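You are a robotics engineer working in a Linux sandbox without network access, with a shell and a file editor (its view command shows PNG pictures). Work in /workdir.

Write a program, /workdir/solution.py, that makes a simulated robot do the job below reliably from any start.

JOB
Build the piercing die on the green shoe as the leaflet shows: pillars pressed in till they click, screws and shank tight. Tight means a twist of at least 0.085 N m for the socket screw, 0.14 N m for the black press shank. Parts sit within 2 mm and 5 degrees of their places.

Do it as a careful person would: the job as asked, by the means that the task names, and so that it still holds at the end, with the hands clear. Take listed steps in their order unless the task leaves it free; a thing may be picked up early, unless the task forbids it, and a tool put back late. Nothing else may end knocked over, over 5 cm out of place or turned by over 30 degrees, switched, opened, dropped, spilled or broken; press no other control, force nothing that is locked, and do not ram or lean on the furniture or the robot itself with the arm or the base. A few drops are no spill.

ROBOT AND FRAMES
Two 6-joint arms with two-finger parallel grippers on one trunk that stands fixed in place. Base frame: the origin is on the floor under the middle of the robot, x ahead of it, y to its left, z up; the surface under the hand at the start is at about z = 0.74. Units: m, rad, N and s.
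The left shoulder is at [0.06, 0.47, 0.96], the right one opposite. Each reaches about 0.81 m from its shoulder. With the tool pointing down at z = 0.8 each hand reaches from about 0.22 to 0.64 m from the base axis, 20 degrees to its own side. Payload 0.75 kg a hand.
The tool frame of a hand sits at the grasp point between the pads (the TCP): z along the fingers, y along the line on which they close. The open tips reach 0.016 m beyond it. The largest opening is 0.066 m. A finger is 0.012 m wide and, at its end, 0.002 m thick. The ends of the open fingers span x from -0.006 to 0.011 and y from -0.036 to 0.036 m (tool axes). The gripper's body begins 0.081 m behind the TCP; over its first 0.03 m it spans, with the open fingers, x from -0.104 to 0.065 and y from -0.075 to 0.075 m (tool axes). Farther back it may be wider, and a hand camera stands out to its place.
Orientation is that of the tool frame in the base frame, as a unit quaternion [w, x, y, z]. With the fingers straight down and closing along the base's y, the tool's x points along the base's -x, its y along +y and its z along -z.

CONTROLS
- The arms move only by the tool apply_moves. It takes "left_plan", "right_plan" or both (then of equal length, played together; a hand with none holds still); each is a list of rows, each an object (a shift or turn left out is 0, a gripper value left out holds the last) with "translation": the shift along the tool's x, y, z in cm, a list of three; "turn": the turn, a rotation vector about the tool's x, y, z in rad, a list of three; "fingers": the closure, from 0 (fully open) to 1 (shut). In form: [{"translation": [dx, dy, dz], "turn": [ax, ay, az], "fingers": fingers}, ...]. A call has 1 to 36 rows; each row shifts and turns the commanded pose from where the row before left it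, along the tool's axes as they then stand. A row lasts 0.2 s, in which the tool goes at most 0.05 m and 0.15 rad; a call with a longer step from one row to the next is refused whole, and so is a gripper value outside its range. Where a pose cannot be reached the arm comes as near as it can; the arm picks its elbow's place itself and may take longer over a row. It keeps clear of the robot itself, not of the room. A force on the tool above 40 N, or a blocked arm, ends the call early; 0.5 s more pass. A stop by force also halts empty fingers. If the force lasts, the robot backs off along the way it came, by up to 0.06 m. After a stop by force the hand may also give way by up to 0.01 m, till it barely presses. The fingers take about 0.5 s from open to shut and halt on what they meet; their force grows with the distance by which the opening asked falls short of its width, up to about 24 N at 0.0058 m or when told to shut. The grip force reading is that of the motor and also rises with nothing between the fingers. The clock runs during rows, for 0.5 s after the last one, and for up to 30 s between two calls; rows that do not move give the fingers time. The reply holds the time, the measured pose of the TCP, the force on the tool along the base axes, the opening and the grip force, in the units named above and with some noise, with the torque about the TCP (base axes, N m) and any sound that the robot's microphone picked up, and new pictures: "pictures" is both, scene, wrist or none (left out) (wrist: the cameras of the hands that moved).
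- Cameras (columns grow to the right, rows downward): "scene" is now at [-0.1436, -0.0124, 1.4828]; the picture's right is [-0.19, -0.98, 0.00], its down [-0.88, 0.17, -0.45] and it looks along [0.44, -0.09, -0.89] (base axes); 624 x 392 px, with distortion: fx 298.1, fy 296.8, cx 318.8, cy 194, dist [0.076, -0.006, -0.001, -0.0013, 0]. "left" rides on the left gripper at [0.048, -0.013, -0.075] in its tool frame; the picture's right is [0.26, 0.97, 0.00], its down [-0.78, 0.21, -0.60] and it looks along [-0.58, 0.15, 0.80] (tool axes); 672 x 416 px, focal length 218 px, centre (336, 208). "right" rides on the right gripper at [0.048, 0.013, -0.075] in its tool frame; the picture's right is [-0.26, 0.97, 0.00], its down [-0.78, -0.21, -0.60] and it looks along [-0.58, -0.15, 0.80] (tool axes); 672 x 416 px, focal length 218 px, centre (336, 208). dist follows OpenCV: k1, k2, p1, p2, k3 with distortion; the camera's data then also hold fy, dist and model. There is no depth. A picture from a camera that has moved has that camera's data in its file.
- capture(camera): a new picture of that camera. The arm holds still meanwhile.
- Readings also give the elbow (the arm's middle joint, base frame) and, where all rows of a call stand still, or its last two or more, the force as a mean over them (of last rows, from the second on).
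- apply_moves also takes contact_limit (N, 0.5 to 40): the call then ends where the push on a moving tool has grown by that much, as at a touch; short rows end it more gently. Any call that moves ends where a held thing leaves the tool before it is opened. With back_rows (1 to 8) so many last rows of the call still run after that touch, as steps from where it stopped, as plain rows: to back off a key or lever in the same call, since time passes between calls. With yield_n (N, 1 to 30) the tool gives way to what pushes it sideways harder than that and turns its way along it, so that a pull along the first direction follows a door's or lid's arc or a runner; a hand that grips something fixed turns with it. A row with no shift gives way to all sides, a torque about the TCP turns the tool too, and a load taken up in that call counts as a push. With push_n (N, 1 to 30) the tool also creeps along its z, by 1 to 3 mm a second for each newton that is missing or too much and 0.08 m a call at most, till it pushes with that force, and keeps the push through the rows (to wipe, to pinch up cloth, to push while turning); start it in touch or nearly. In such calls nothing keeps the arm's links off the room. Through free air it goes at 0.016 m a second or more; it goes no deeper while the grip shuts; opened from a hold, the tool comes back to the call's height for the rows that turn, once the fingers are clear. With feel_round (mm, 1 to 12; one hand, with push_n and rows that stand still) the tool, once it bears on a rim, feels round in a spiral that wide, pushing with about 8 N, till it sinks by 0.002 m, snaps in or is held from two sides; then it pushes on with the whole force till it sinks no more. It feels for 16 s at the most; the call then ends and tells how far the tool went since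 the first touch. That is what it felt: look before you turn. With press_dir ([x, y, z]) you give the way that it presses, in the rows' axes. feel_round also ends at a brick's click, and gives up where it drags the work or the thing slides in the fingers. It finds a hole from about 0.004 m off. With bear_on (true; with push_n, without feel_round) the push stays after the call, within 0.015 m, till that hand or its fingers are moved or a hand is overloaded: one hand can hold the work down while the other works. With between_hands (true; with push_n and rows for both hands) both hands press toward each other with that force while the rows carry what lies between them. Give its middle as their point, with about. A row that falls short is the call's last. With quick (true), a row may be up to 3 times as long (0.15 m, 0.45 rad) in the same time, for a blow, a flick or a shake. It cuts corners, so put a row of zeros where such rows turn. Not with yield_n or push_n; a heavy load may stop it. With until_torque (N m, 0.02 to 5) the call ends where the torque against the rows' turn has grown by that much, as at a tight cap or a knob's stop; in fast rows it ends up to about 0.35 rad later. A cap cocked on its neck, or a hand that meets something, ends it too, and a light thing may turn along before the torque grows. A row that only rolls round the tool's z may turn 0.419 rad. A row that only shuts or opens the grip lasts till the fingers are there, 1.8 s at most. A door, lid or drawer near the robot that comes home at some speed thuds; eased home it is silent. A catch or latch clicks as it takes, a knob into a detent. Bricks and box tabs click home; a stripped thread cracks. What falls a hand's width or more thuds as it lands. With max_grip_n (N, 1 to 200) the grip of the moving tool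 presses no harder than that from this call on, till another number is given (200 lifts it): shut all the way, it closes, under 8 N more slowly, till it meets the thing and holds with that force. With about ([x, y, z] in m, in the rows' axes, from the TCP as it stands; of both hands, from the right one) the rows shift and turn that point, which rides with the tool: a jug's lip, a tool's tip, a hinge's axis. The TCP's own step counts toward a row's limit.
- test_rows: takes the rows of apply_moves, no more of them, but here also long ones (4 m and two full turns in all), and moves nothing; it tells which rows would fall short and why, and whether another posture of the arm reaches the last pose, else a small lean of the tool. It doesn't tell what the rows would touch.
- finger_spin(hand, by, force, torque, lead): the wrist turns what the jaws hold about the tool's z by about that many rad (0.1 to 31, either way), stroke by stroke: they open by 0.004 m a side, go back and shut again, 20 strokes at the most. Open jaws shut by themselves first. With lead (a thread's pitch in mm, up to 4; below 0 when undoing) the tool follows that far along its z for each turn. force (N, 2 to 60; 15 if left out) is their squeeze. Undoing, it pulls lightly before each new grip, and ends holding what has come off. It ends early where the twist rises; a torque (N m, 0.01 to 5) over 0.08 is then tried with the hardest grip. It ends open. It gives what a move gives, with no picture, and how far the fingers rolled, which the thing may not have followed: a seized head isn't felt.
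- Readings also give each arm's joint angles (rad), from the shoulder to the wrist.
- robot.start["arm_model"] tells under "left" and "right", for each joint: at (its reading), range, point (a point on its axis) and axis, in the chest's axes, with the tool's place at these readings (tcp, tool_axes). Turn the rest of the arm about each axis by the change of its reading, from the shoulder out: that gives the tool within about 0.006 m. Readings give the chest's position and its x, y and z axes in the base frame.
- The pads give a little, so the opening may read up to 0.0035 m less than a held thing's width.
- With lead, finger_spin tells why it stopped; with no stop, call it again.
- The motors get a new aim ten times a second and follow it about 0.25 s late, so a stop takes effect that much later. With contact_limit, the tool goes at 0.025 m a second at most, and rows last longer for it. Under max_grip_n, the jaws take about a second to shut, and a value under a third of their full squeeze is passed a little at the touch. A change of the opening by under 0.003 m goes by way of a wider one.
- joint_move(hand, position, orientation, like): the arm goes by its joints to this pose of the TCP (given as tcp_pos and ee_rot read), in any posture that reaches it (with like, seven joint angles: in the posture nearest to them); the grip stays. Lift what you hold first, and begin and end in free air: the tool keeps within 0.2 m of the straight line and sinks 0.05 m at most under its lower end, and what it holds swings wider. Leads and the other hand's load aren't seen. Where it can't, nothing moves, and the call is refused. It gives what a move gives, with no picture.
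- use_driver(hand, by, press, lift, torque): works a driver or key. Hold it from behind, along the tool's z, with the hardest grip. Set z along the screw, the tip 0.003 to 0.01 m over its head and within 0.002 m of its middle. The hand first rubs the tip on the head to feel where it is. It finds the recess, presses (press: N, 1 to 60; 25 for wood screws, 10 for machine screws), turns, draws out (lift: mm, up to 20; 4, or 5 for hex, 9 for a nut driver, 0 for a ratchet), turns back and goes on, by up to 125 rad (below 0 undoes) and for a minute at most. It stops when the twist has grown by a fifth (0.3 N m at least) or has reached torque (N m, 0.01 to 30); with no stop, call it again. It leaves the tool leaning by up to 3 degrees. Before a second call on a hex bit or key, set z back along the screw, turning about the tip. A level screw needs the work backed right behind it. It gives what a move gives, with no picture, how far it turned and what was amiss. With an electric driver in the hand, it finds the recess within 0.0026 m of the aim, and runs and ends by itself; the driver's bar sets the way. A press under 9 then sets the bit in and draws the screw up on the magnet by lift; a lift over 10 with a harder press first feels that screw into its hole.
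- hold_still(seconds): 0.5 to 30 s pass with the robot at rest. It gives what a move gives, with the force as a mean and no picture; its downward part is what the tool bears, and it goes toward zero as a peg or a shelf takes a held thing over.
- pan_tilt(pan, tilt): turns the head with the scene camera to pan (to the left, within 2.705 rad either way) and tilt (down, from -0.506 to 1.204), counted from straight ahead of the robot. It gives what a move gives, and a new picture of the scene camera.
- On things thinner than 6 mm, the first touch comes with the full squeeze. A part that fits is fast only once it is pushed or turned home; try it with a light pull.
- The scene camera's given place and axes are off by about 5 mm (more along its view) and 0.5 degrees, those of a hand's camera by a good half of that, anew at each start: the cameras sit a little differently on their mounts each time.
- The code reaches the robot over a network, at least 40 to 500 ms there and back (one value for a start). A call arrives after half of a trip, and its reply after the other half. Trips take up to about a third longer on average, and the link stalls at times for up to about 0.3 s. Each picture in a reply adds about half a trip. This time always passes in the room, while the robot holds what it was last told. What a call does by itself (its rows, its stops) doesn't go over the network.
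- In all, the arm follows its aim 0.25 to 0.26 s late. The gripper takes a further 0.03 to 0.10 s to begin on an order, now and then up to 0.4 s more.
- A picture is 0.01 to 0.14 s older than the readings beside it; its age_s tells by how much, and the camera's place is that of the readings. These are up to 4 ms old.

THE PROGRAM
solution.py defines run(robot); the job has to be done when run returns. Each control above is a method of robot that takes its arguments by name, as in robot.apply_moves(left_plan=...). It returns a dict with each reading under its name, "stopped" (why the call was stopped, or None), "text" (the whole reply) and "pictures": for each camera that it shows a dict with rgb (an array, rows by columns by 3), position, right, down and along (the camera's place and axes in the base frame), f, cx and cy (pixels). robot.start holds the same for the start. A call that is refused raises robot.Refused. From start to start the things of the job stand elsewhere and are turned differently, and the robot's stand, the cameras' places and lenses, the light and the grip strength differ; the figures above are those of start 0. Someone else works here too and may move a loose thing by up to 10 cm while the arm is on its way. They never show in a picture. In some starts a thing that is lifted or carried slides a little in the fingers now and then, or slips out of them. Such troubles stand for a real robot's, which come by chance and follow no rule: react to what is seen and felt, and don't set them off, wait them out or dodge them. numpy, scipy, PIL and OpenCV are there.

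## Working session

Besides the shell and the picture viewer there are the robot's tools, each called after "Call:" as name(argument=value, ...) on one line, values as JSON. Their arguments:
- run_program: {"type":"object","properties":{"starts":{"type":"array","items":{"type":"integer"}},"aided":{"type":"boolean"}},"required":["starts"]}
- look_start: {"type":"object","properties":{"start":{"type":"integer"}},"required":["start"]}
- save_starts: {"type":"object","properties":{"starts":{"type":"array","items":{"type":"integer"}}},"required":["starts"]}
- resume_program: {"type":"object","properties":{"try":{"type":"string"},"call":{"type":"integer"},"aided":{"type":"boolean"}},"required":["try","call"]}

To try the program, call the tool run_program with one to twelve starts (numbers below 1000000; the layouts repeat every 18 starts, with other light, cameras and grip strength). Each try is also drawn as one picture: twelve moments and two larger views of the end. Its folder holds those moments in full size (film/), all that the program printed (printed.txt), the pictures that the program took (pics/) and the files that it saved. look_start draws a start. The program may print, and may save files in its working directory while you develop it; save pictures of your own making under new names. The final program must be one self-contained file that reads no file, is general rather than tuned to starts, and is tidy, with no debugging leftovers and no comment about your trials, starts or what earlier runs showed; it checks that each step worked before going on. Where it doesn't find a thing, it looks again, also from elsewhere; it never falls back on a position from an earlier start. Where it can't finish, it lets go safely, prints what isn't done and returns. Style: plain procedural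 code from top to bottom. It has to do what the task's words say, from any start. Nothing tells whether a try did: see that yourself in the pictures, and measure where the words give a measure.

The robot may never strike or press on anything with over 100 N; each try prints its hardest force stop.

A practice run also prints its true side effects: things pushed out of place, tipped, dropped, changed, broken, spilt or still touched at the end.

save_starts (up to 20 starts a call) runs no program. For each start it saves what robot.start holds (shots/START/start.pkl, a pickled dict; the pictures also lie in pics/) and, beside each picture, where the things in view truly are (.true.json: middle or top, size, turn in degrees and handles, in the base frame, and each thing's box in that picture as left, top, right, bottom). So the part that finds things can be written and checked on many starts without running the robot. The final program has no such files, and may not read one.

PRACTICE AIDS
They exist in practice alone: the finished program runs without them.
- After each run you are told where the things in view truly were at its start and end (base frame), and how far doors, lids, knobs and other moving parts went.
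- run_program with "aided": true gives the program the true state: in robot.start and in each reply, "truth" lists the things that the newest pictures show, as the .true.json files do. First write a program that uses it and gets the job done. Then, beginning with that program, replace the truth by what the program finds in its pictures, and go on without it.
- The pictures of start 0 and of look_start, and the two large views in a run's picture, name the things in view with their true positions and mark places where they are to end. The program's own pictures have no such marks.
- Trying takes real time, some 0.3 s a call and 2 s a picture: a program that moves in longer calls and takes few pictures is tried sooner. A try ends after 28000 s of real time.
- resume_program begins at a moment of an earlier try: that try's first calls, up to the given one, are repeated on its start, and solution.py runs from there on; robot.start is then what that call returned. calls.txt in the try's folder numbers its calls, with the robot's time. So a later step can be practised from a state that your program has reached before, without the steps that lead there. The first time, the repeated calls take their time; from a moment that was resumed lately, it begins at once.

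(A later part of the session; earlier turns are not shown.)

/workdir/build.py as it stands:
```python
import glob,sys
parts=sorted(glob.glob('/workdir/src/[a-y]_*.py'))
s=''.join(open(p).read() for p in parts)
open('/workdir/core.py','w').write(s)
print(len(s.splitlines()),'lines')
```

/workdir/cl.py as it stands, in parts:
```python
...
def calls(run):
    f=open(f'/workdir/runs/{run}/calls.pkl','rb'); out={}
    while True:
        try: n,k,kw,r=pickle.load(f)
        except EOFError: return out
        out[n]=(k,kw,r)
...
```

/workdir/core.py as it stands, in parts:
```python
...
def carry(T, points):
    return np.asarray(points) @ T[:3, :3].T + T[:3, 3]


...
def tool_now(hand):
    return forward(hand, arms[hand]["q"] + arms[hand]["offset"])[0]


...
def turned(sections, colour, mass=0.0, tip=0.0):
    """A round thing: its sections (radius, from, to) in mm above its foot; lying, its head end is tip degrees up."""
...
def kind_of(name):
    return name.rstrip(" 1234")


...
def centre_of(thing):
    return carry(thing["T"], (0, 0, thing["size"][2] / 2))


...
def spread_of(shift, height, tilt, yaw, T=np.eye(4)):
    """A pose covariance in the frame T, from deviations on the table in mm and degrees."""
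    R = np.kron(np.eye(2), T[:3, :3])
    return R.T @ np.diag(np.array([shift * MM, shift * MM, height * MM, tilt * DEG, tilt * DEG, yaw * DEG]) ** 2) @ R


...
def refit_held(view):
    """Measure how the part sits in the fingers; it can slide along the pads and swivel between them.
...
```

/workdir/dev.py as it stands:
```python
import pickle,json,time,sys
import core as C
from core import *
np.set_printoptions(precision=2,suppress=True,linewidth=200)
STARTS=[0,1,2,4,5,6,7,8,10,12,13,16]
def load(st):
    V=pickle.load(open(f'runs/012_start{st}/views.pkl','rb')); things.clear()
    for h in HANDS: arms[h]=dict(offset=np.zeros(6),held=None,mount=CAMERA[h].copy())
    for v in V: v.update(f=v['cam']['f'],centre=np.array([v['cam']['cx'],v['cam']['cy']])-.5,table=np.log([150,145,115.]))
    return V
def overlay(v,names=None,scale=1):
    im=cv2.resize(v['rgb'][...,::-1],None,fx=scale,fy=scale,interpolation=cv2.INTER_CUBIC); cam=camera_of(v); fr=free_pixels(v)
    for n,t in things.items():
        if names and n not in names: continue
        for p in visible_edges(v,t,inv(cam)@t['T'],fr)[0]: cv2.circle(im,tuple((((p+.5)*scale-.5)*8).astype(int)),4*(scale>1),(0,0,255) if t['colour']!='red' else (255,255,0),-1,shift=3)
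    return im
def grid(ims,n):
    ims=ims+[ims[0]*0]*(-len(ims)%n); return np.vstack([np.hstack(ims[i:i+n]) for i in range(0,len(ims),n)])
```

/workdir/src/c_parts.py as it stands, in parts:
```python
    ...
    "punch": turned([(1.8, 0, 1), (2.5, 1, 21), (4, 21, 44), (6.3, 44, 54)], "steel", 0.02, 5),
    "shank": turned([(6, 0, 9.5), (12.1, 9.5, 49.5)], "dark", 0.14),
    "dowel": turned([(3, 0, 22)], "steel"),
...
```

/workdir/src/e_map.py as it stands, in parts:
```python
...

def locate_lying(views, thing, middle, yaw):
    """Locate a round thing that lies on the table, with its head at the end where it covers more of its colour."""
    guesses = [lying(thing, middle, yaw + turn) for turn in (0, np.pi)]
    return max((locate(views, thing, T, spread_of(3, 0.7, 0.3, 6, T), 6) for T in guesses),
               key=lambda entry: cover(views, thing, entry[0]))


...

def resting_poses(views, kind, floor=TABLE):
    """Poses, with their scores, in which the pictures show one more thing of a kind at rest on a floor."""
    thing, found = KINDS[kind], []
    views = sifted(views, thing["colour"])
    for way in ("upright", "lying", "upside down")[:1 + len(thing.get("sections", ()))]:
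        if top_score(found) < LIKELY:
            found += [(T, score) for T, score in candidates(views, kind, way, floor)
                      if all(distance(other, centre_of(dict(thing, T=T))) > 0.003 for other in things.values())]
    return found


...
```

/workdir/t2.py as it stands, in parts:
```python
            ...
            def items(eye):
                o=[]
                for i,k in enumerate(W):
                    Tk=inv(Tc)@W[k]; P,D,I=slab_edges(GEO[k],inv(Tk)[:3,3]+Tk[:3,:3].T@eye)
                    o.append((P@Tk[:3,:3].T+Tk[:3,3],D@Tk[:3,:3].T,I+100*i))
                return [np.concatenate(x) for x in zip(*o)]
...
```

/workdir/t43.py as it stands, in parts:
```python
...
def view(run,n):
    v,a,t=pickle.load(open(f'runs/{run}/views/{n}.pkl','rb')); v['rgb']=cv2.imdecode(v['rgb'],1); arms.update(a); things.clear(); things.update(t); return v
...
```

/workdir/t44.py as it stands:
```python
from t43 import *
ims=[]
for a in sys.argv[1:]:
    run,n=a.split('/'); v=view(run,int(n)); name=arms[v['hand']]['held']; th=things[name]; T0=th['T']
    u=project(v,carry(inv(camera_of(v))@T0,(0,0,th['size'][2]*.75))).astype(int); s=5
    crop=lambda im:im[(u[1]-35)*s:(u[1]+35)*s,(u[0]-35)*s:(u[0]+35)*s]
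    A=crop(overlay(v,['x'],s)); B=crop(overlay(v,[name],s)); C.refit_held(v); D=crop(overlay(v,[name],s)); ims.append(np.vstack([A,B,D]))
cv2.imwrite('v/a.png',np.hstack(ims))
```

View /workdir/v/a.png

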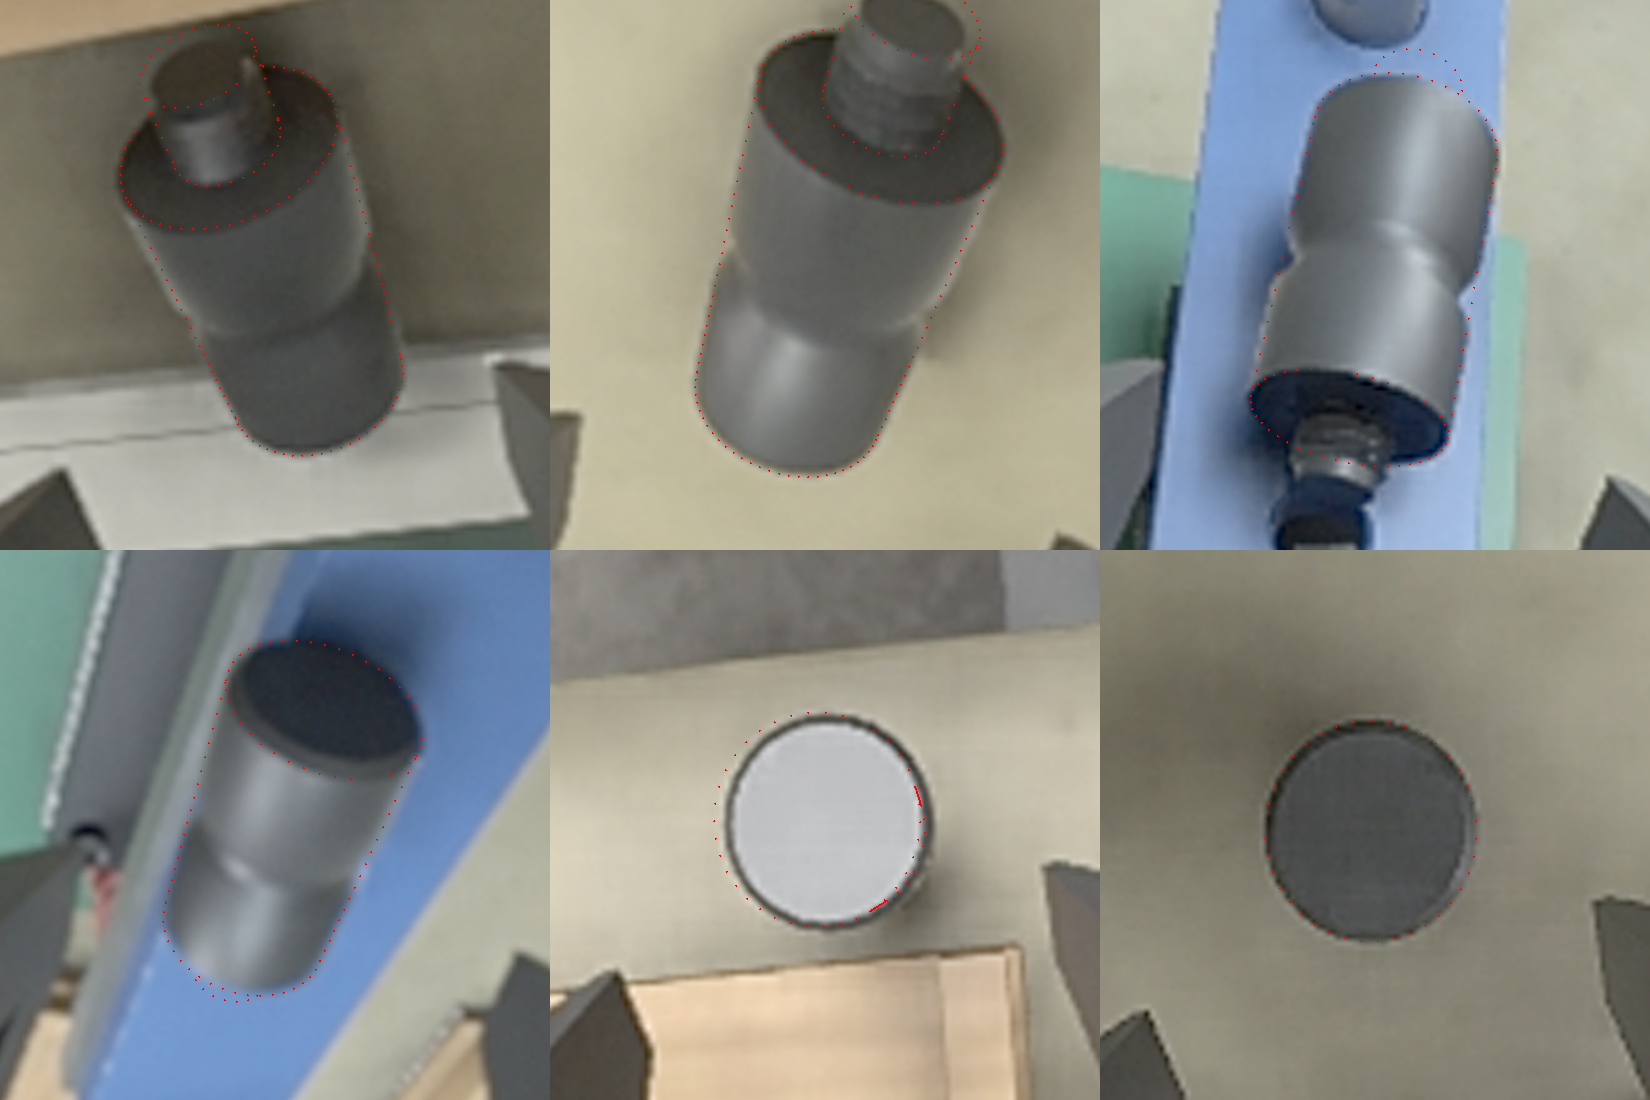

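```bash
cd /workdir && cat src/f_plan.py
```

```text
# ---------------------------------------------------------------- planning

BLOCKED = 100
SLENDER = ("screw", "punch")     # held by a thin head, they swivel between the pads under a small side force
# Height of the grip above the part's foot, its depth between the pads and the part's width there, in mm.
GRIPS = {"die plate": (6.7, 5, 56), "stripper": (6.7, 5, 56), "punch plate": (6.7, 5, 42), "blue plate": (6.7, 5, 42),
         "screw": (31, 5, 10), "pillar": (60, 12, 16), "spring": (36, 8, 26), "punch": (51.5, 5, 12.6),
         "shank": (38, 10, 25)}


def box_points(low, high, step):
    axes = [np.linspace(a, b, (b - a) // step + 2) for a, b in zip(low, high)]
    grid = np.stack(np.meshgrid(*axes), -1).reshape(-1, 3)
    return grid[((grid == low) | (grid == high)).any(1)] * MM


BODY = np.vstack([box_points((-17, -75, -104), (17, 75, -81), 10), box_points((32, -30, -102), (70, 30, -66), 10),
                  box_points((-106, -36, -150), (-50, 36, -98), 14), box_points((-35, -35, -235), (35, 35, -100), 24)])
WEDGE = np.array([(x, y, 16 - back) for back in range(0, 89, 6) for y in (0, min(2 + 0.42 * back, 26))
                  for x in np.linspace(max(-5 - 0.33 * back, -27), min(8 + 0.27 * back, 27), 5)]) * MM
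SLEEVE = np.array([(0, 0, -40), (30, 0, -20), (-30, 0, -20), (0, 30, -20), (0, -30, -20)]) * MM


def hand_points(hand, T, opening):
    """Points on the hand and the forearm, and the room that each of them should be given."""
    finger = WEDGE + [0, opening / 2, 0]
    points = np.vstack([BODY, finger, finger * [1, -1, 1]])
    forearm = SHOULDER[hand] + np.linspace(0.65, 1, 9)[:, None, None] * wrist_of(hand, T) + SLEEVE
    room = np.clip(0.002 + 0.2 * (0.016 - points[:, 2]), 0, 0.016)
    return np.vstack([carry(T, points), *forearm]), np.r_[room, np.full(45, 0.016)]


def body_points(thing):
    x, y, z = (thing["size"] / MM * [0.5, 0.5, 1]).round().astype(int)
    return box_points((-x, -y, 0), (x, y, z), 12)


def crowding(points, room, ignore=()):
    """A cost for how little of their room the table and the things on it leave these points."""
    gaps = [points[:, 2] - TABLE]
    low, high = points.min(0) - room.max(), points.max(0) + room.max()
    for name, thing in things.items():
        corners = carry(thing["T"], thing["hull"])
        if name not in ignore and (corners.min(0) < high).all() and (corners.max(0) > low).all():
            near = points[:, 2] - room < corners[:, 2].max()
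            gaps.append(room.copy())
            gaps[-1][near] = distance(thing, points[near])
    shares = np.clip((gaps / room).min(1), -1, 1)
    return (8 * (1 - shares) ** 2 + BLOCKED * (gaps < 0.35 * room - 0.0015).any(1)).sum()


def grasp_pose(point, yaw, lean, depth):
    """The tool's pose with a point in the middle of the pads, at a depth behind their tips."""
    return tool_pose(point, yaw, lean) @ pose((-0.0015, 0, depth - 0.016))


def grasps(name):
    """The tool's poses in a part's frame for holding it, each with a cost."""
    height, depth, width = np.array(GRIPS[kind_of(name)]) * MM
    for arm in arms.values():
        if arm["held"] == name:
            return [(inv(arm["grip"]), 0)]
    if "sections" not in things[name]:
        return [(grasp_pose((0, 0, height + (0.1 * abs(lean) + shallow) * MM), 0, lean * DEG, depth),
                 (lean / 20) ** 2 + 3 * shallow) for shallow in (0, 2, 3.5) for lean in range(-15, 31, 5)]
    found = []
    for lean in np.arange(-140, 141, 5) * DEG:
        cost = min((lean / 0.7) ** 2, 3)
        found.append((grasp_pose((0, 0, height), 0, lean, depth), cost))
        if abs(lean) > 0.6:
            over_table = (width / 2 - 0.0013 - 0.0065 * abs(np.cos(lean))) / abs(np.sin(lean))
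            if over_table < depth:
                found.append((grasp_pose((0, 0, height), 0, lean, over_table), cost + 4))
    return found


def opening_for(name):
    return min(OPEN, (GRIPS[kind_of(name)][2] + 16) * MM)


def stand_off(name):
    """The tool's step back from a grasp that takes the fingers clear of the part."""
    return pose((0, 0, GRIPS[kind_of(name)][0] * MM - things[name]["size"][2] - 0.04))


def entry_at(name, T):
    """How far a part at T has to rise to come free of all holes and pins."""
    feet = carry(T, [(x, y, 0) for x, y, _ in things[name].get("holes", [(0, 0, 0)])])
    rises = np.arange(0.0005, 0.1, 0.0005)
    points = feet + rises[:, None, None] * [0, 0, 1]
    others = [other for key, other in things.items() if key not in (name, "handle", "leaflet")]
    inside = [(distance(other, points) < 0).any(1) for other in others]
    return rises[np.any(inside, 0)].max(initial=0)


def stances(name, T, hands=HANDS, lifting=False):
    """For each hand and grasp, the least cost of putting a part at T or lifting it from there, and the spin for it."""
    back, rise, opening, found = stand_off(name), entry_at(name, T) + 0.02, opening_for(name), {}
    for hand in hands:
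        spins = np.arange(0, 2 * np.pi, np.pi / 12 if "sections" in things[name] else np.pi)
        if "sections" in things[name] and abs(T[2, 2]) > 0.9:
            spins = np.sign(T[2, 2]) * (bearing(hand, T[:3, 3]) - heading(T)) + np.arange(48) * np.pi / 24
        spun = np.array([T @ about_z(spin) for spin in spins])
        for number, (grasp, cost) in enumerate(grasps(name)):
            tools = zip(spins, spun @ grasp)
            options = [(max(strain(hand, P) for P in (G, G @ back, raised(G, rise))), spin, G)
                       for spin, G in tools if G[2, 2] < -0.3 and strain(hand, G) < 12]
            best = BLOCKED
            for awkward, spin, G in sorted(options, key=lambda option: option[0]):
                overload = max(sum(moments(hand, inverse(hand, G), things[name]["mass"])) - EASY_LIFT, 0)
                total = awkward = awkward + (50 if lifting else 5) * overload ** 2
                for P in (G, G @ back, raised(G, rise)):
                    if total < best:
                        total = max(total, awkward + crowding(*hand_points(hand, P, opening), [name]))
                if total < best:
                    best, found[hand, number] = total, (total + cost / 2, spin)
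    return found


def transfer(name, here, there):
    """The cheapest way to carry a part between two places, from the stances at both."""
    ways = [dict(cost=here[key][0] + there[key][0], hand=key[0], number=key[1], spins=(here[key][1], there[key][1]))
            for key in here if key in there]
    way = min(ways, key=lambda way: way["cost"], default=dict(cost=np.inf, number=0))
    return dict(way, name=name, grasp=grasps(name)[way["number"]][0])


def spare_spot(name, hand):
    """The freest place on the table within a hand's easy reach, away from the shoe's lane."""
    middle = things["shoe"]["T"][1, 3]
    spots = np.array([(x, middle + y, TABLE + 0.005)
                      for x in np.arange(0.24, 0.6, 0.01) for y in np.arange(-0.46, 0.46, 0.01)])
    gaps = np.min([distance(thing, spots) for key, thing in things.items() if key != name], 0)
    gaps -= things[name]["size"][0] / 2
    reach = np.hypot(*(spots - SHOULDER[hand])[:, :2].T)
    merit = np.minimum(gaps, 0.07) - 0.3 * np.maximum(abs(reach - 0.38) - 0.08, 0) - 0.02 * abs(reach - 0.38)
    merit -= 0.5 * np.maximum(0.22 - abs(spots[:, 1] - middle), 0)
    return next(spots[index, :2] for index in np.argsort(-merit) if on_table(spots[index], 0.05))


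def detour(name, here, goal=None):
    """The cheapest way to set a part down on a spare spot, counting the way on from there to its goal."""
    thing, best = things[name], dict(cost=np.inf)
    spots = {hand: spare_spot(name, hand) for hand in {key[0] for key in here}}
    for hand, spot in spots.items():
        if "sections" in thing:
            rests = [(lying(thing, spot, yaw), 5) for yaw in np.arange(12) * np.pi / 6]
            rests[:0] = [] if kind_of(name) == "punch" else [(pose((*spot, TABLE)), 0)]
        else:
            rests = [(about_z(yaw, (*spot, TABLE)), 0) for yaw in np.arange(4) * np.pi / 4]
        for T, cost in rests:
            if cost < best["cost"]:
                there = stances(name, T, [hand])
                way = transfer(name, here, there)
                way["cost"] += cost + (0 if goal is None else transfer(name, there, goal)["cost"])
                best = min(best, dict(way, target=T), key=lambda way: way["cost"])
    return best


def route(hand, T):
    """Joint readings up from here and across to a pose above T, by the lowest way that is clear; and that pose."""
    start, arm, best = tool_now(hand), arms[hand], (np.inf,)
    share = np.linspace(0, 1, 17)[:, None]
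    for extra in (0, 0.02, 0.04, 0.06, 0.08, 0.11, 0.14, 0.18):
        height = max(start[2, 3], T[2, 3]) + extra
        A, B = raised(start, height - start[2, 3]), raised(T, height - T[2, 3])
        for bend in (0, 0.5):
            across = (1 - share) * inverse(hand, A) + share * inverse(hand, B)
            across = np.clip(across + bend * np.sin(np.pi * share) * [0, -0.5, 1, 0, -0.5, 0], JOINT_LOW, JOINT_HIGH)
            cost = 8 * extra + bend
            for q in across:
                if cost < best[0]:
                    tool = forward(hand, q + arm["offset"])[0]
                    points = hand_points(hand, tool, arm["opening"])[0]
                    if arm["held"]:
                        points = np.vstack([points, carry(tool @ arm["grip"], body_points(things[arm["held"]]))])
                    cost += crowding(points, np.full(len(points), 0.028), [arm["held"]]) / 2
            if cost < best[0]:
                best = cost, A, across, B
    _, A, across, B = best
    return straight(hand, start, A) + paced(across), B
```

```bash
cd /workdir && grep -n "^def " src/e_map.py; python - <<'EOF'
s=open('/workdir/src/e_map.py').read()
i=s.index('def locate_lying'); print(s[i:i+1500]); i=s.index('def resting_poses'); print(s[i:i+6500])
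EOF
```

```text
13:def calibrate(sightings):
46:def sighting(view, name, spread, guess=None):
53:def shoe_guess(view):
67:def open_pixels(view, known):
83:def sifted(views, colour, known=None):
92:def ground_map(views, heights):
110:def cover(views, thing, T):
122:def patches(layer, length, width, row=(0,)):
149:def on_table(point, margin=0.0):
156:def locate_lying(views, thing, middle, yaw):
163:def candidates(views, kind, way, floor):
182:def top_score(found):
186:def resting_poses(views, kind, floor=TABLE):
197:def likeliest(name, found):
203:def seek(views, name, poses):
217:def brightness(views, T):
228:def leaflet_pose(views):
247:def calibrate_on(views, names, spread):
253:def map_shoe(views):
271:def map_table(views):
282:def map_plates(views):
299:def map_rack(views):
315:def map_block(views):
336:def map_small_parts(views):
348:def footprints():
364:def filling(thing):
375:def fullest_pose(grid, heights, thing):
401:def fallen_poses(views, thing, apart):
def locate_lying(views, thing, middle, yaw):
    """Locate a round thing that lies on the table, with its head at the end where it covers more of its colour."""
    guesses = [lying(thing, middle, yaw + turn) for turn in (0, np.pi)]
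    return max((locate(views, thing, T, spread_of(3, 0.7, 0.3, 6, T), 6) for T in guesses),
               key=lambda entry: cover(views, thing, entry[0]))


def candidates(views, kind, way, floor):
    """Poses in which the pictures show a kind of thing "upright", "lying" or "upside down", with their scores."""
    thing = KINDS[kind]
    length, width, height = thing["size"]

    def located(T, yaw):
        return locate(views, thing, T, spread_of(2 + 15 * length, 0.7, 0.3, yaw, T))

    if "sections" not in thing:
        return [located(about_z(yaw, (*middle, floor)), 2.5)
                for middle, yaw in patches(ground_map(views, [floor + height]), length, width)]
    if way == "lying":
        return [locate_lying(views, thing, middle, yaw)
                for middle, yaw in patches(ground_map(views, [floor + width / 2]), height, 0.7 * width)]
    layer = ground_map(views, floor + height * np.array([0.35, 0.65, 0.9]))
    flip = about_y(np.pi, (0, 0, height)) if way == "upside down" and len(thing["sections"]) > 1 else np.eye(4)
    return [located(pose((*middle, floor)) @ flip, 0.01) for middle, _ in patches(layer, 0.7 * width, 0.7 * width)]


def top_score(found):
    return max((score for _, score in found), default=0.0)


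def resting_p
def resting_poses(views, kind, floor=TABLE):
    """Poses, with their scores, in which the pictures show one more thing of a kind at rest on a floor."""
    thing, found = KINDS[kind], []
    views = sifted(views, thing["colour"])
    for way in ("upright", "lying", "upside down")[:1 + len(thing.get("sections", ()))]:
        if top_score(found) < LIKELY:
            found += [(T, score) for T, score in candidates(views, kind, way, floor)
                      if all(distance(other, centre_of(dict(thing, T=T))) > 0.003 for other in things.values())]
    return found


def likeliest(name, found):
    if top_score(found) < LIKELY:
        raise Missing("not seen: " + name)
    return max(found, key=lambda entry: entry[1])[0]


def seek(views, name, poses):
    """The likeliest of the poses(views) of a part. What the pictures leave in doubt is looked at from close by."""
    visited = []
    while True:
        found = sorted(poses(views), key=lambda entry: -entry[1])
        least = max(0.25, top_score(found) - 0.2)
        spots = [centre_of(dict(KINDS[kind_of(name)], T=T)) for T, score in found if score > least]
        spots = [spot for spot in spots if all(np.linalg.norm(spot - other) > 0.04 for other in visited)]
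        if top_score(found) > SURE or not spots or len(visited) == 3:
            return likeliest(name, found)
        visited.append(spots[0])
        views = views + close_views(spots[0])


def brightness(views, T):
    """How bright the top of a plate is against the table."""
    values = []
    for view in views:
        spot = carry(inv(camera_of(view)) @ T, (0, 0.014, 0.01))
        column, row = project(view, spot).round().astype(int)
        if 0 <= row < view["rgb"].shape[0] and 0 <= column < view["rgb"].shape[1] and free_pixels(view)[row, column]:
            values.append(np.log(view["rgb"][row, column, 1] + 6.0) - view["table"][1])
    return np.median(values)


def leaflet_pose(views):
    """The leaflet leans back from the long straight line behind the shoe at which the table gives way to white."""
    white = ground_map(sifted(views, "white"), [TABLE + 0.002])
    rise = np.clip(25 * (np.roll(white, -2, 1) - np.roll(white, 2, 1)), -1, 1)
    rise[:, :int((things["shoe"]["T"][0, 3] + 0.08 - CORNER[0]) / CELL)] = 0
    x, y = np.meshgrid(*[np.arange(-90, 91) * CELL] * 2)
    lines = []
    for yaw in np.arange(-115, -64.9, 0.5) * DEG:
        c, s = np.cos(yaw), np.sin(yaw)
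        line = np.exp(-((c * y - s * x) / 0.004) ** 2) * (abs(c * x + s * y) < KINDS["leaflet"]["size"][0] / 2)
        _, share, _, cell = cv2.minMaxLoc(cv2.filter2D(rise, -1, line / line.sum(), borderType=cv2.BORDER_CONSTANT))
        lines.append((share, yaw, cell))
    share, yaw, cell = max(lines)
    if share < 0.55:
        raise Trouble("the leaflet was not seen")
    foot = about_z(yaw, (*CORNER + CELL * np.array(cell), TABLE))
    return foot @ pose(turn=(-LEAFLET_LEAN, 0, 0)) @ pose((0, 0.008, 0))


def calibrate_on(views, names, spread):
    sightings = [entry for view in views for name in names for entry in sighting(view, name, spread)]
    calibrate(sightings)
    move_die(things["shoe"]["T"])


def map_shoe(views):
    """Find the shoe and get a first calibration from it."""
    sightings = []
    for view in views:
        guess = shoe_guess(view)
        if guess is not None:
            add_thing("shoe", guess)
            sightings += sighting(view, "shoe", spread_of(6, 8, 3, 2))
    if len({view["hand"] for view, *_ in sightings}) < 2 or len(sightings) < 5:
        raise Trouble("the shoe was not seen")
    calibrate(sightings)
    join_die("shoe", np.eye(4))
    for number, (x, y) in enumerate(DOWELS, 1):
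        add_thing(f"dowel {number}", np.eye(4))
        join_die(f"dowel {number}", seat_at(x, y, 22))
    calibrate_on(views, ["shoe"], spread_of(2, 2, 0.7, 0.7))


def map_table(views):
    """Find the leaflet and the rim of the table."""
    add_thing("leaflet", leaflet_pose(views))
    bare = (ground_map(sifted(views, "table"), [TABLE]) > 0.6).astype(np.uint8)
    bare = cv2.morphologyEx(bare, cv2.MORPH_OPEN, np.ones((7, 7)))
    rim = max(cv2.findContours(bare, cv2.RETR_EXTERNAL, cv2.CHAIN_APPROX_NONE)[0], key=cv2.contourArea)
    rim = CORNER + CELL * cv2.convexHull(rim)
    rim[..., 0] = np.minimum(rim[..., 0], things["leaflet"]["T"][0, 3] + 0.08)
    table_top["rim"] = rim.astype(np.float32)


def map_plates(views):
    """Find the four plates on their rests and finish the calibration with them."""
    for name, kind in zip(PLATES[::-1], ("blue plate", "punch plate", "die plate", "die plate")):
        if name not in things:
            add_thing(name, likeliest(name, resting_poses(views, kind, TABLE + 0.02)))
    poses = sorted((things[name]["T"] for name in ("stripper", "die plate")), key=lambda T: brightness(views, T))
    things["stripper"]["T"], things["die plate"]["T"] = poses
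    for name in PLATES:
        things[name]["T"] = about_z(heading(things[name]["T"]), (*things[name]["T"][:2, 3], TABLE + 0.02))
    for spread in (spread_of(3, 2, 0.7, 1), spread_of(1, 1, 0.4, 0.4)):
        calibrate_on(views, ("shoe",) + PLATES, spread)
    for rest, pair in (("short rest", PLATES[:2]), ("long rest", PLATES[2:])):
        A, B = (things[name]["T"] for name in pair)
        add_thing(rest, about_z(heading(A), (*(A + B)[:2, 3] / 2, TABLE)))
        things[pair[0]]["home"], things[pair[1]]["home"] = A, B


def map_rack(views):
    """Find the rack, with its pillars and punches, by the row of the punches' heads."""
    seats = {"rack": np.eye(4)} | {name: seat_at(along, 0, height) for name, (along, height) in RACK.items()}
    rack = dict(members=[dict(KINDS[kind_of(name)], seat=seat) for name, seat in seats.items()])
    heads = ground_map(sifted(views, "steel"), [TABLE + 0.063])
    for middle, yaw in patches(heads, 0.011, 0.011, (-0.054, -0.018, 0.018, 0.054)):
        guesses = [about_z(yaw + turn, (*middle, TABLE)) @ seat_at(-54, 0, 0) for turn in (0, np.pi)]
        T, score = max((locate(views, rack, T, spread_of(3, 0.5, 0.2, 2)) for T in guesses), key=lambda entry: entry[1])
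        if score > 0.54:
            for name, seat in seats.items():
                add_thing(name, about_z(heading(T), (*T[:2, 3], TABLE)) @ seat)
                things[name]["home"] = things[name]["T"]
            return
    raise Trouble("the rack was not seen")


def map_block(views):
    """Find the hex key by its handle, and the block that runs from its foot."""
    han
```

```bash
cd /workdir && nproc && cat > t71.py <<'EOF'
"""shank models against the truth, on logged held views"""
from t43 import *
from multiprocessing import Pool
def seqs(pat):
    out=[]
    for f in sorted(glob.glob(f'runs/{pat}_start*/out.txt')):
        run=f.split('/')[1]; cur=None
        for l in open(f):
            if 'pick_up' in l:
                cur=None
                if 'shank' in l: cur=dict(run=run,views=[],die=[],first=None); out.append(cur)
            if cur is None: continue
            m=re.search(r'^\s*(\d+).*fit shank',l)
            if m and cur['first'] is None: cur['first']=int(m.group(1))
            m=re.search(r'^\s*(\d+).*held shank',l)
            if m: cur['views'].append(int(m.group(1)))
            m=re.search(r'^\s*(\d+).*fit die .*true-belief \[(.*?)\]',l)
            if m and cur['views'] and int(m.group(1))==cur['views'][-1]: cur['die'].append(np.array(m.group(2).split(),float)[:2])
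    out=[c for c in out if c['die'] and all(os.path.exists(f"runs/{c['run']}/views/{n}.pkl") for n in c['views'])]
    for c in out:
        f=open(f"runs/{c['run']}/calls.pkl",'rb'); c['truth']={}
        while True:
            try: n,k,kw,r=pickle.load(f)
            except Exception: break
            if n in c['views']:
                x=[x for x in r.get('truth',[]) if 'shank' in x['name']]
                if x: c['truth'][n]=x[0]
    return out
if os.path.exists('v/shank_seqs.pkl'): SEQ=pickle.load(open('v/shank_seqs.pkl','rb'))
else: SEQ=seqs('04[0-9]')+seqs('03[6-9]'); pickle.dump(SEQ,open('v/shank_seqs.pkl','wb'))
def one(a):
    c,model=a; grip=None; rows=[]
    for i,n in enumerate(c['views']):
        v=view(c['run'],n); th=things['shank']; th.update(turned(model,'dark',.14)); arm=arms[v['hand']]
        if grip is not None: arm['grip']=grip; th['T']=tool_now(v['hand'])@grip
        sc=[]; f=C.fit
        def ff(*a): r=f(*a); sc.append(r['score']); return r
        C.fit=ff; C.refit_held(v); C.fit=f; grip=arm['grip']
        x=c['truth'].get(n)
        if x and i:
            tilt=x.get('tilt_deg',x.get('tilt'))
            if tilt>90: return []
            top=carry(th['T'],(0,0,th['size'][2]-.02475))
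            e=(np.array(x['centre'])-top)*1e3-np.r_[np.mean(c['die'],0),0]
            rows.append((c['run'],n,*e,tilt-np.arccos(th['T'][2,2])/DEG,max(sc),np.arctan2(inv(grip)[0,2],-inv(grip)[2,2])/DEG))
    return rows
def ev(model,show=False):
    with Pool(os.cpu_count()) as p: R=sum(p.map(one,[(c,model) for c in SEQ]),[])
    E=np.array([r[2:] for r in R])
    np.set_printoptions(precision=2)
    print(model,len(E),'\n   xy',np.percentile(np.hypot(E[:,0],E[:,1]),[50,90]),'z',np.percentile(E[:,2],[5,50,95]),'tilt',np.percentile(abs(E[:,3]),[50,90]),'score',np.percentile(E[:,4],[10,50]))
    if show:
        for r in R:
            if abs(r[4])>2 or abs(r[5])>2.5 or np.hypot(r[2],r[3])>1.5: print(r[0],r[1],np.array(r[2:]))
if __name__=='__main__':
    print(len(SEQ),list(SEQ[0]['truth'].values())[0])
    ev([(6,0,9.5),(12.1,9.5,49.5)],1)
    ev([(6,0,9.5),(12.5,9.5,48),(11,10,49.5)],1)
    ev([(6,0,9.5),(12.5,9.5,25),(12.5,34,48),(11,10,49.5)])
EOF
time OMP_NUM_THREADS=1 python t71.py 2>&1 | cut -c1-330 | tail -70
```

```text
2
53 {'name': 'black press shank', 'centre': [0.3, -0.158, 0.784], 'size': [0.025, 0.025, 0.05], 'yaw': -83.0, 'tilt': 1, 'foot_top_z': [0.759, 0.809]}
[(6, 0, 9.5), (12.1, 9.5, 49.5)] 88 
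   xy [1.16 2.9 ] z [-0.65  1.    6.1 ] tilt [0.84 3.91] score [0.76 0.9 ]
041_start127 741 [ 1.32 -1.38  1.49  0.88  0.9   4.77]
041_start149 720 [ 1.28  0.96 -0.23  1.8   0.92 23.2 ]
043_start151 625 [-0.08  0.21  0.68 -3.37  0.86 23.1 ]
043_start152 629 [ 0.5   0.04  2.6   0.28  0.91 18.65]
043_start154 868 [  1.22   0.2    2.01   0.66   0.89 -10.97]
044_start157 740 [ 2.22 -0.84 -0.03 -0.3   0.84 27.01]
044_start157 807 [  2.72   2.48   3.06  -1.35   0.8  -72.  ]
044_start166 641 [ 0.97 -1.07  2.56  0.28  0.91  4.49]
044_start172 742 [ 0.7  -0.93  2.24  0.71  0.98  4.06]
044_start173 585 [  1.14   1.55   1.15   1.43   0.84 -25.61]
045_start157 680 [ 1.85  0.22  0.67  0.27  0.77 28.49]
045_start157 686 [ 1.87 -0.21  1.05  0.53  0.8  27.16]
045_start157 688 [ 1.24  0.92  1.    3.65  0.8  19.95]
045_start157 690 [0.63 3.41 2.86 3.88 0.77 5.15]
045_start157 694 [0.48 2.89 3.85 3.52 0.73 5.03]
045_start157 700 [ 0.76  1.3   3.25 -0.56  0.74  5.93]
045_start170 675 [ 0.2   0.33  2.03  0.1   0.9  18.99]
045_start173 623 [  1.45   1.81  -0.23   0.96   0.77 -24.82]
045_start173 625 [  0.58   1.77  -0.04   0.41   0.77 -24.25]
045_start173 634 [ -3.14   4.87   6.97  -4.15   0.97 -31.66]
045_start173 636 [ -2.93   4.3    5.96  -7.33   0.96 -32.31]
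045_start173 638 [ -2.23   3.61   5.69  -6.15   0.96 -32.5 ]
045_start173 642 [ -2.     3.67   6.59   3.71   0.97 -32.62]
045_start173 648 [ -2.63   3.17   6.17   4.27   0.96 -32.7 ]
045_start177 636 [ 0.28 -0.48  0.73  3.4   0.86 21.42]
045_start177 638 [-1.18 -0.74  1.97  3.29  0.87 11.96]
045_start177 640 [-2.95 -3.42  5.26  4.    0.73 -5.32]
045_start177 644 [-1.29 -1.43  6.17  3.99  0.83 -5.47]
045_start177 650 [-1.52 -1.03  6.47  2.52  0.81 -5.57]
045_start180 796 [ 0.11 -0.11  1.06  2.82  0.79 23.2 ]
045_start180 800 [-0.14  0.04  2.   -0.76  0.79 22.19]
045_start181 687 [1.1  1.17 2.04 0.9  0.98 4.32]
045_start181 691 [1.36 1.39 1.31 2.49 0.91 7.52]
045_start181 701 [ 1.77  2.28  0.36  5.92  0.82 10.83]
045_start181 703 [-0.29  0.72  3.16 -2.81  0.82 15.04]
045_start181 705 [-0.42 -0.29  4.38 -5.77  0.69 14.3 ]
045_start181 709 [-0.95 -1.65  4.52  4.75  0.71 12.14]
045_start181 714 [-0.65 -0.65  4.82  3.64  0.74 12.2 ]
037_start112 647 [ 1.4  -1.07  2.48  0.16  0.96  8.36]
037_start114 638 [  1.48   1.25   0.29  -1.19   0.9  -30.22]
037_start116 658 [ 0.6  -0.66  2.16 -1.31  0.8  20.51]
037_start119 602 [  1.     0.35   3.06  -0.38   0.94 -25.37]
037_start120 640 [-1.61  0.34 -0.33  0.84  0.72 45.79]
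[(6, 0, 9.5), (12.5, 9.5, 48), (11, 10, 49.5)] 88 
   xy [0.87 1.96] z [-0.57  0.4   4.14] tilt [0.4  1.24] score [0.77 0.91]
041_start127 741 [ 0.79 -1.83  1.33 -0.08  0.87  5.97]
043_start154 868 [  1.01   0.83   2.56   0.29   0.82 -10.5 ]
044_start157 740 [ 2.13 -0.14 -0.34 -0.42  0.8  29.56]
044_start157 795 [  0.63   1.49  -0.68  -0.44   0.92 -69.38]
044_start157 807 [  4.23   3.28   2.02  -2.34   0.72 -64.47]
044_start172 742 [ 0.1  -1.5   2.18 -0.2   0.93  5.11]
045_start157 680 [ 1.39  0.63  0.25  0.81  0.79 30.28]
045_start157 686 [ 1.5  -0.19  0.3   0.66  0.78 29.14]
045_start157 688 [ 0.73  2.15  0.68 -0.28  0.79 15.99]
045_start157 690 [0.39 4.58 3.9  2.65 0.53 3.9 ]
045_start157 694 [0.45 3.5  4.27 2.46 0.54 4.16]
045_start157 700 [ 0.84  1.13  2.21 -1.02  0.68  5.88]
045_start175 714 [ 0.7   1.46 -0.13 -0.74  0.83 29.97]
045_start181 703 [-1.08 -0.55  4.3  -5.92  0.68 18.16]
045_start181 705 [-1.26 -1.47  5.73 -8.83  0.67 17.36]
045_start181 709 [-2.01 -2.78  5.14  4.74  0.65 16.6 ]
045_start181 714 [-1.69 -1.92  5.88 -0.43  0.66 16.27]
037_start112 647 [ 0.73 -1.9   2.73  0.07  0.88 10.08]
037_start121 604 [ 0.08  1.86  0.11 -0.04  0.8  29.41]
[(6, 0, 9.5), (12.5, 9.5, 25), (12.5, 34, 48), (11, 10, 49.5)] 88 
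   xy [0.85 1.92] z [-0.61  0.36  4.19] tilt [0.41 1.03] score [0.64 0.74]
real	0m14.597s
user	0m22.974s
sys	0m2.704s
```

```bash
cd /workdir && cat > t72.py <<'EOF'
from t71 import *
if __name__=='__main__':
  for R,r,h in ((12.4,11,1.5),(12.4,11.2,1.2),(12.4,10.8,1.5),(12.3,10.9,1.5),(12.5,11.3,1.2),(12.5,10.5,2),(12.3,11,1)):
    ev([(6,0,9.5),(R,9.5,49.5-h),(r,10,49.5)])
  for z2 in (30,32,34,36):
    ev([(6,0,9.5),(12.4,9.5,48),(12.45,z2,48),(11,10,49.5)])
EOF
OMP_NUM_THREADS=1 python t72.py 2>&1 | cut -c1-330 | tail -70
sed -i 's/"shank": turned(\[(6, 0, 9.5), (12.1, 9.5, 49.5)\]/"shank": turned([(6, 0, 9.5), (12.4, 9.5, 48), (11, 10, 49.5)]/' src/c_parts.py; python build.py; python t44.py 045_start157/688 045_start157/690 045_start181/701 045_start181/703 045_start181/705
```

```text
[(6, 0, 9.5), (12.4, 9.5, 48.0), (11, 10, 49.5)] 88 
   xy [0.84 1.78] z [-0.83 -0.01  3.81] tilt [0.35 1.16] score [0.78 0.92]
[(6, 0, 9.5), (12.4, 9.5, 48.3), (11.2, 10, 49.5)] 88 
   xy [0.9  1.73] z [-0.45  0.52  3.58] tilt [0.49 1.91] score [0.73 0.85]
[(6, 0, 9.5), (12.4, 9.5, 48.0), (10.8, 10, 49.5)] 88 
   xy [0.8  1.74] z [-1.09 -0.22  2.94] tilt [0.44 1.24] score [0.77 0.91]
[(6, 0, 9.5), (12.3, 9.5, 48.0), (10.9, 10, 49.5)] 88 
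   xy [0.78 1.75] z [-1.46 -0.35  3.12] tilt [0.37 1.1 ] score [0.78 0.92]
[(6, 0, 9.5), (12.5, 9.5, 48.3), (11.3, 10, 49.5)] 88 
   xy [0.91 1.88] z [-0.23  1.    4.16] tilt [0.46 1.68] score [0.69 0.85]
[(6, 0, 9.5), (12.5, 9.5, 47.5), (10.5, 10, 49.5)] 88 
   xy [0.84 1.92] z [-1.75 -0.36  3.42] tilt [0.63 1.56] score [0.66 0.77]
[(6, 0, 9.5), (12.3, 9.5, 48.5), (11, 10, 49.5)] 88 
   xy [0.77 1.76] z [-0.93  0.11  3.07] tilt [0.51 1.43] score [0.7  0.85]
[(6, 0, 9.5), (12.4, 9.5, 48), (12.45, 30, 48), (11, 10, 49.5)] 88 
   xy [0.86 1.61] z [-0.82  0.13  2.63] tilt [0.39 1.45] score [0.75 0.84]
[(6, 0, 9.5), (12.4, 9.5, 48), (12.45, 32, 48), (11, 10, 49.5)] 88 
   xy [0.83 1.61] z [-0.83  0.11  3.67] tilt [0.36 1.05] score [0.76 0.89]
[(6, 0, 9.5), (12.4, 9.5, 48), (12.45, 34, 48), (11, 10, 49.5)] 88 
   xy [0.85 1.69] z [-0.82  0.1   3.17] tilt [0.36 1.59] score [0.73 0.86]
[(6, 0, 9.5), (12.4, 9.5, 48), (12.45, 36, 48), (11, 10, 49.5)] 88 
   xy [0.86 1.78] z [-0.83  0.09  2.95] tilt [0.37 1.76] score [0.74 0.86]
2061 lines
```

View /workdir/v/a.png

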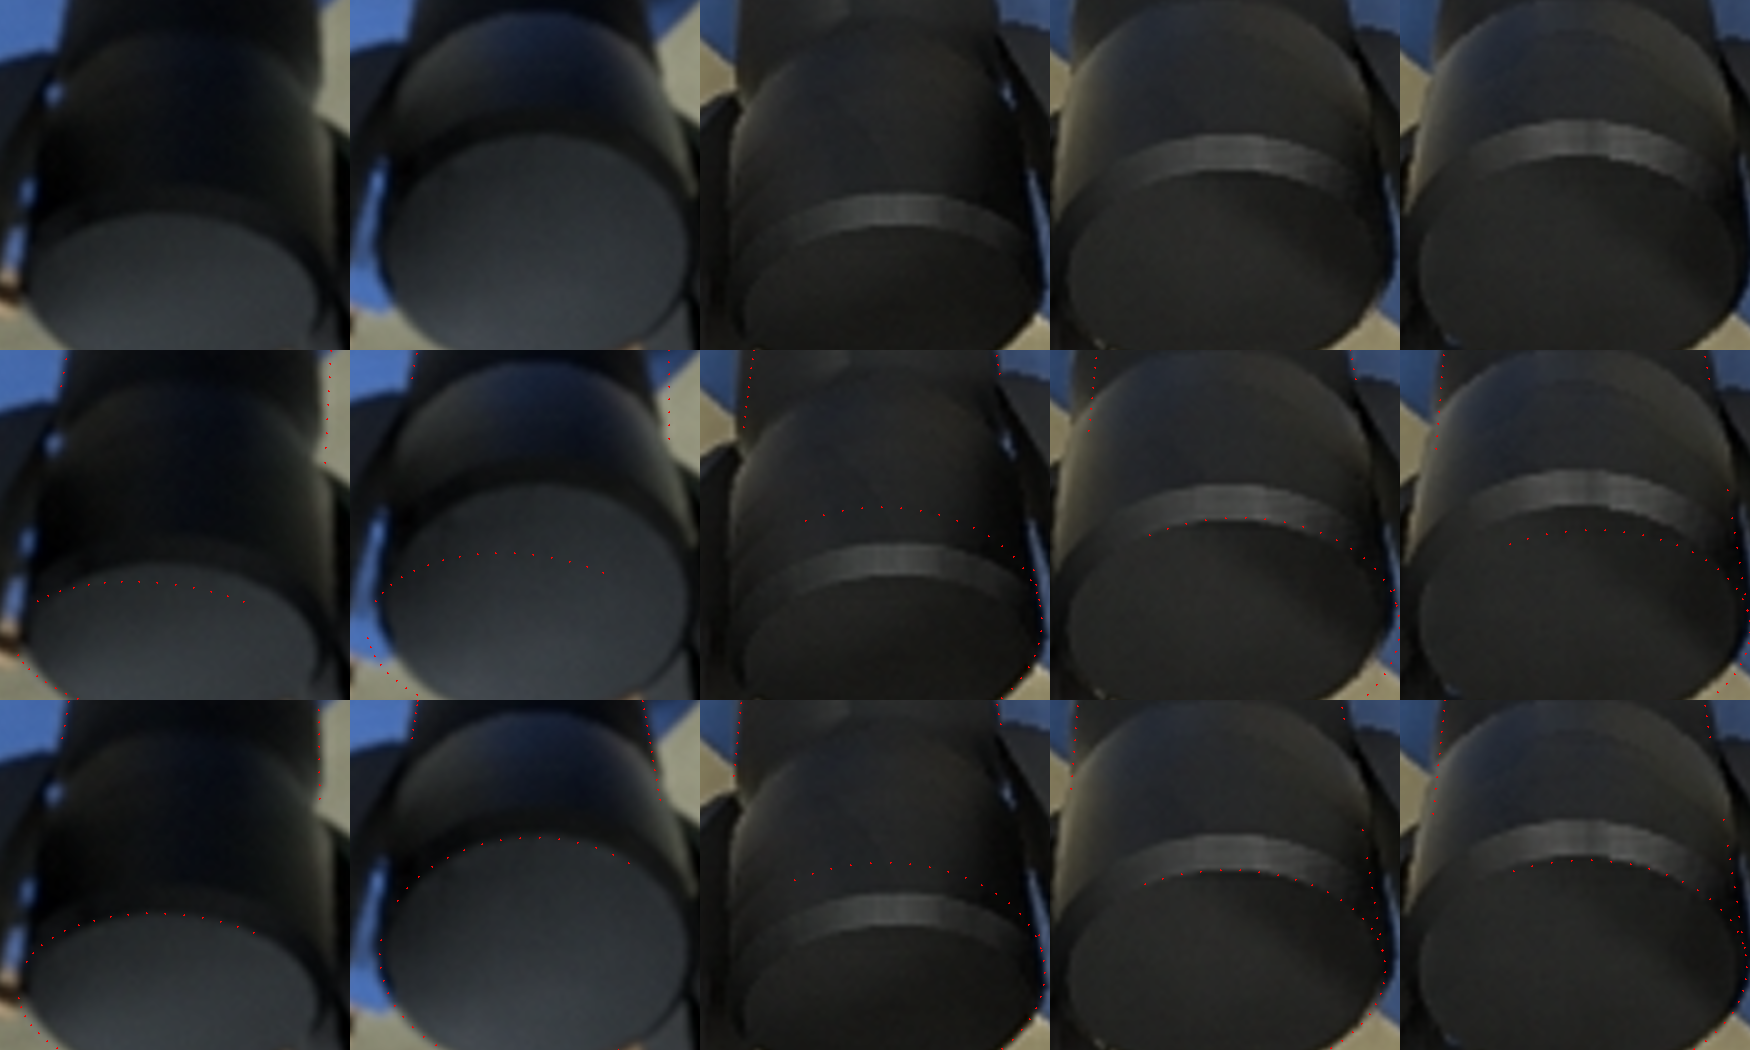

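```bash
cd /workdir && cat > t73.py <<'EOF'
"""shank against blue plate, belief vs truth, first hover view"""
from t71 import *
def one(c):
    if len(c['views'])<2: return
    n=c['views'][1]; f=open(f"runs/{c['run']}/calls.pkl",'rb')
    while True:
        m,k,kw,r=pickle.load(f)
        if m==n: break
    tr={x['name']:x for x in r['truth']}
    sh=[x for k,x in tr.items() if 'shank' in k]; bl=[x for k,x in tr.items() if 'pressure plate' in k]
    if not sh or not bl or sh[0]['tilt']>10: return
    v=view(c['run'],n)
    for k in things: things[k].update(KINDS[kind_of(k)])
    C.refit_held(v); C.refit_held(v); s=centre_of(things['shank'])
    d=(np.array(sh[0]['centre'])-bl[0]['centre'])[:2]
    r=fit(v,die(),spread_of(1.5,1.5,.25,.6)); T=r['T']
    r2=fit(v,die(),spread_of(1.5,1.5,1,.6),T)
    b=fit(v,things['blue plate'],spread_of(1.5,1.5,.25,.6),T@things['blue plate']['seat'])
    R=tool_now(v['hand'])[:2,1]; R=np.array([[R[1],-R[0]],R])
    return c['run'],n,[R@(d-(s-p)[:2])*1e3 for p in (T[:3,3],carry(T,(0,0,.102)),carry(r2['T'],(0,0,.102)),carry(b['T'],(0,0,.01)))],b['score'],b['count']
if __name__=='__main__':
    with Pool(2) as p: R=[r for r in p.map(one,SEQ) if r]
    E=np.array([r[2] for r in R]); np.set_printoptions(precision=2)
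    print(len(E)); print(E.mean(0)); print(E.std(0)); print(np.percentile([r[3] for r in R],[0,10,50]))
    for r in R:
        if r[0].startswith('045'): print(r[0],r[1],np.ravel(r[2]))
EOF
OMP_NUM_THREADS=1 python t73.py
```

```text
51
[[-0.08 -0.16]
 [-0.12 -0.15]
 [-0.21 -0.09]
 [-0.26 -0.14]]
[[0.64 0.71]
 [0.6  0.59]
 [0.72 0.56]
 [0.7  0.68]]
[0.68 0.73 0.87]
045_start157 680 [-0.34  0.54 -0.26 -0.03 -0.36 -0.08 -1.55 -0.58]
045_start170 675 [-0.75 -0.59 -0.65 -0.59 -0.58 -0.57 -0.42 -0.68]
045_start171 868 [-0.79 -0.31 -0.83 -0.51 -0.86 -0.55 -0.3  -0.41]
045_start173 615 [0.11 0.72 0.15 0.62 0.19 0.58 0.09 0.65]
045_start173 695 [-0.2  -0.69  0.06 -0.99  0.11 -1.04 -0.3  -1.48]
045_start174 653 [-1.08  0.45 -0.86  0.64 -0.81  0.67 -0.61  0.55]
045_start175 714 [-0.11  0.73 -0.08  0.42 -1.02 -0.09 -1.23 -0.08]
045_start176 715 [-0.25  0.42 -0.16  0.76 -0.08  0.9   0.31  0.23]
045_start177 630 [-0.2   0.06 -0.05 -0.32  0.02 -0.35 -0.05 -0.27]
045_start180 796 [ 0.56 -0.21  0.16  0.12  0.05  0.09 -0.19  0.22]
045_start181 681 [-0.68 -1.42 -0.97 -1.31 -1.47 -0.56 -1.55 -1.78]
045_start181 784 [-0.22 -0.33 -0.43 -0.3  -0.47 -0.33 -0.46 -0.37]
```

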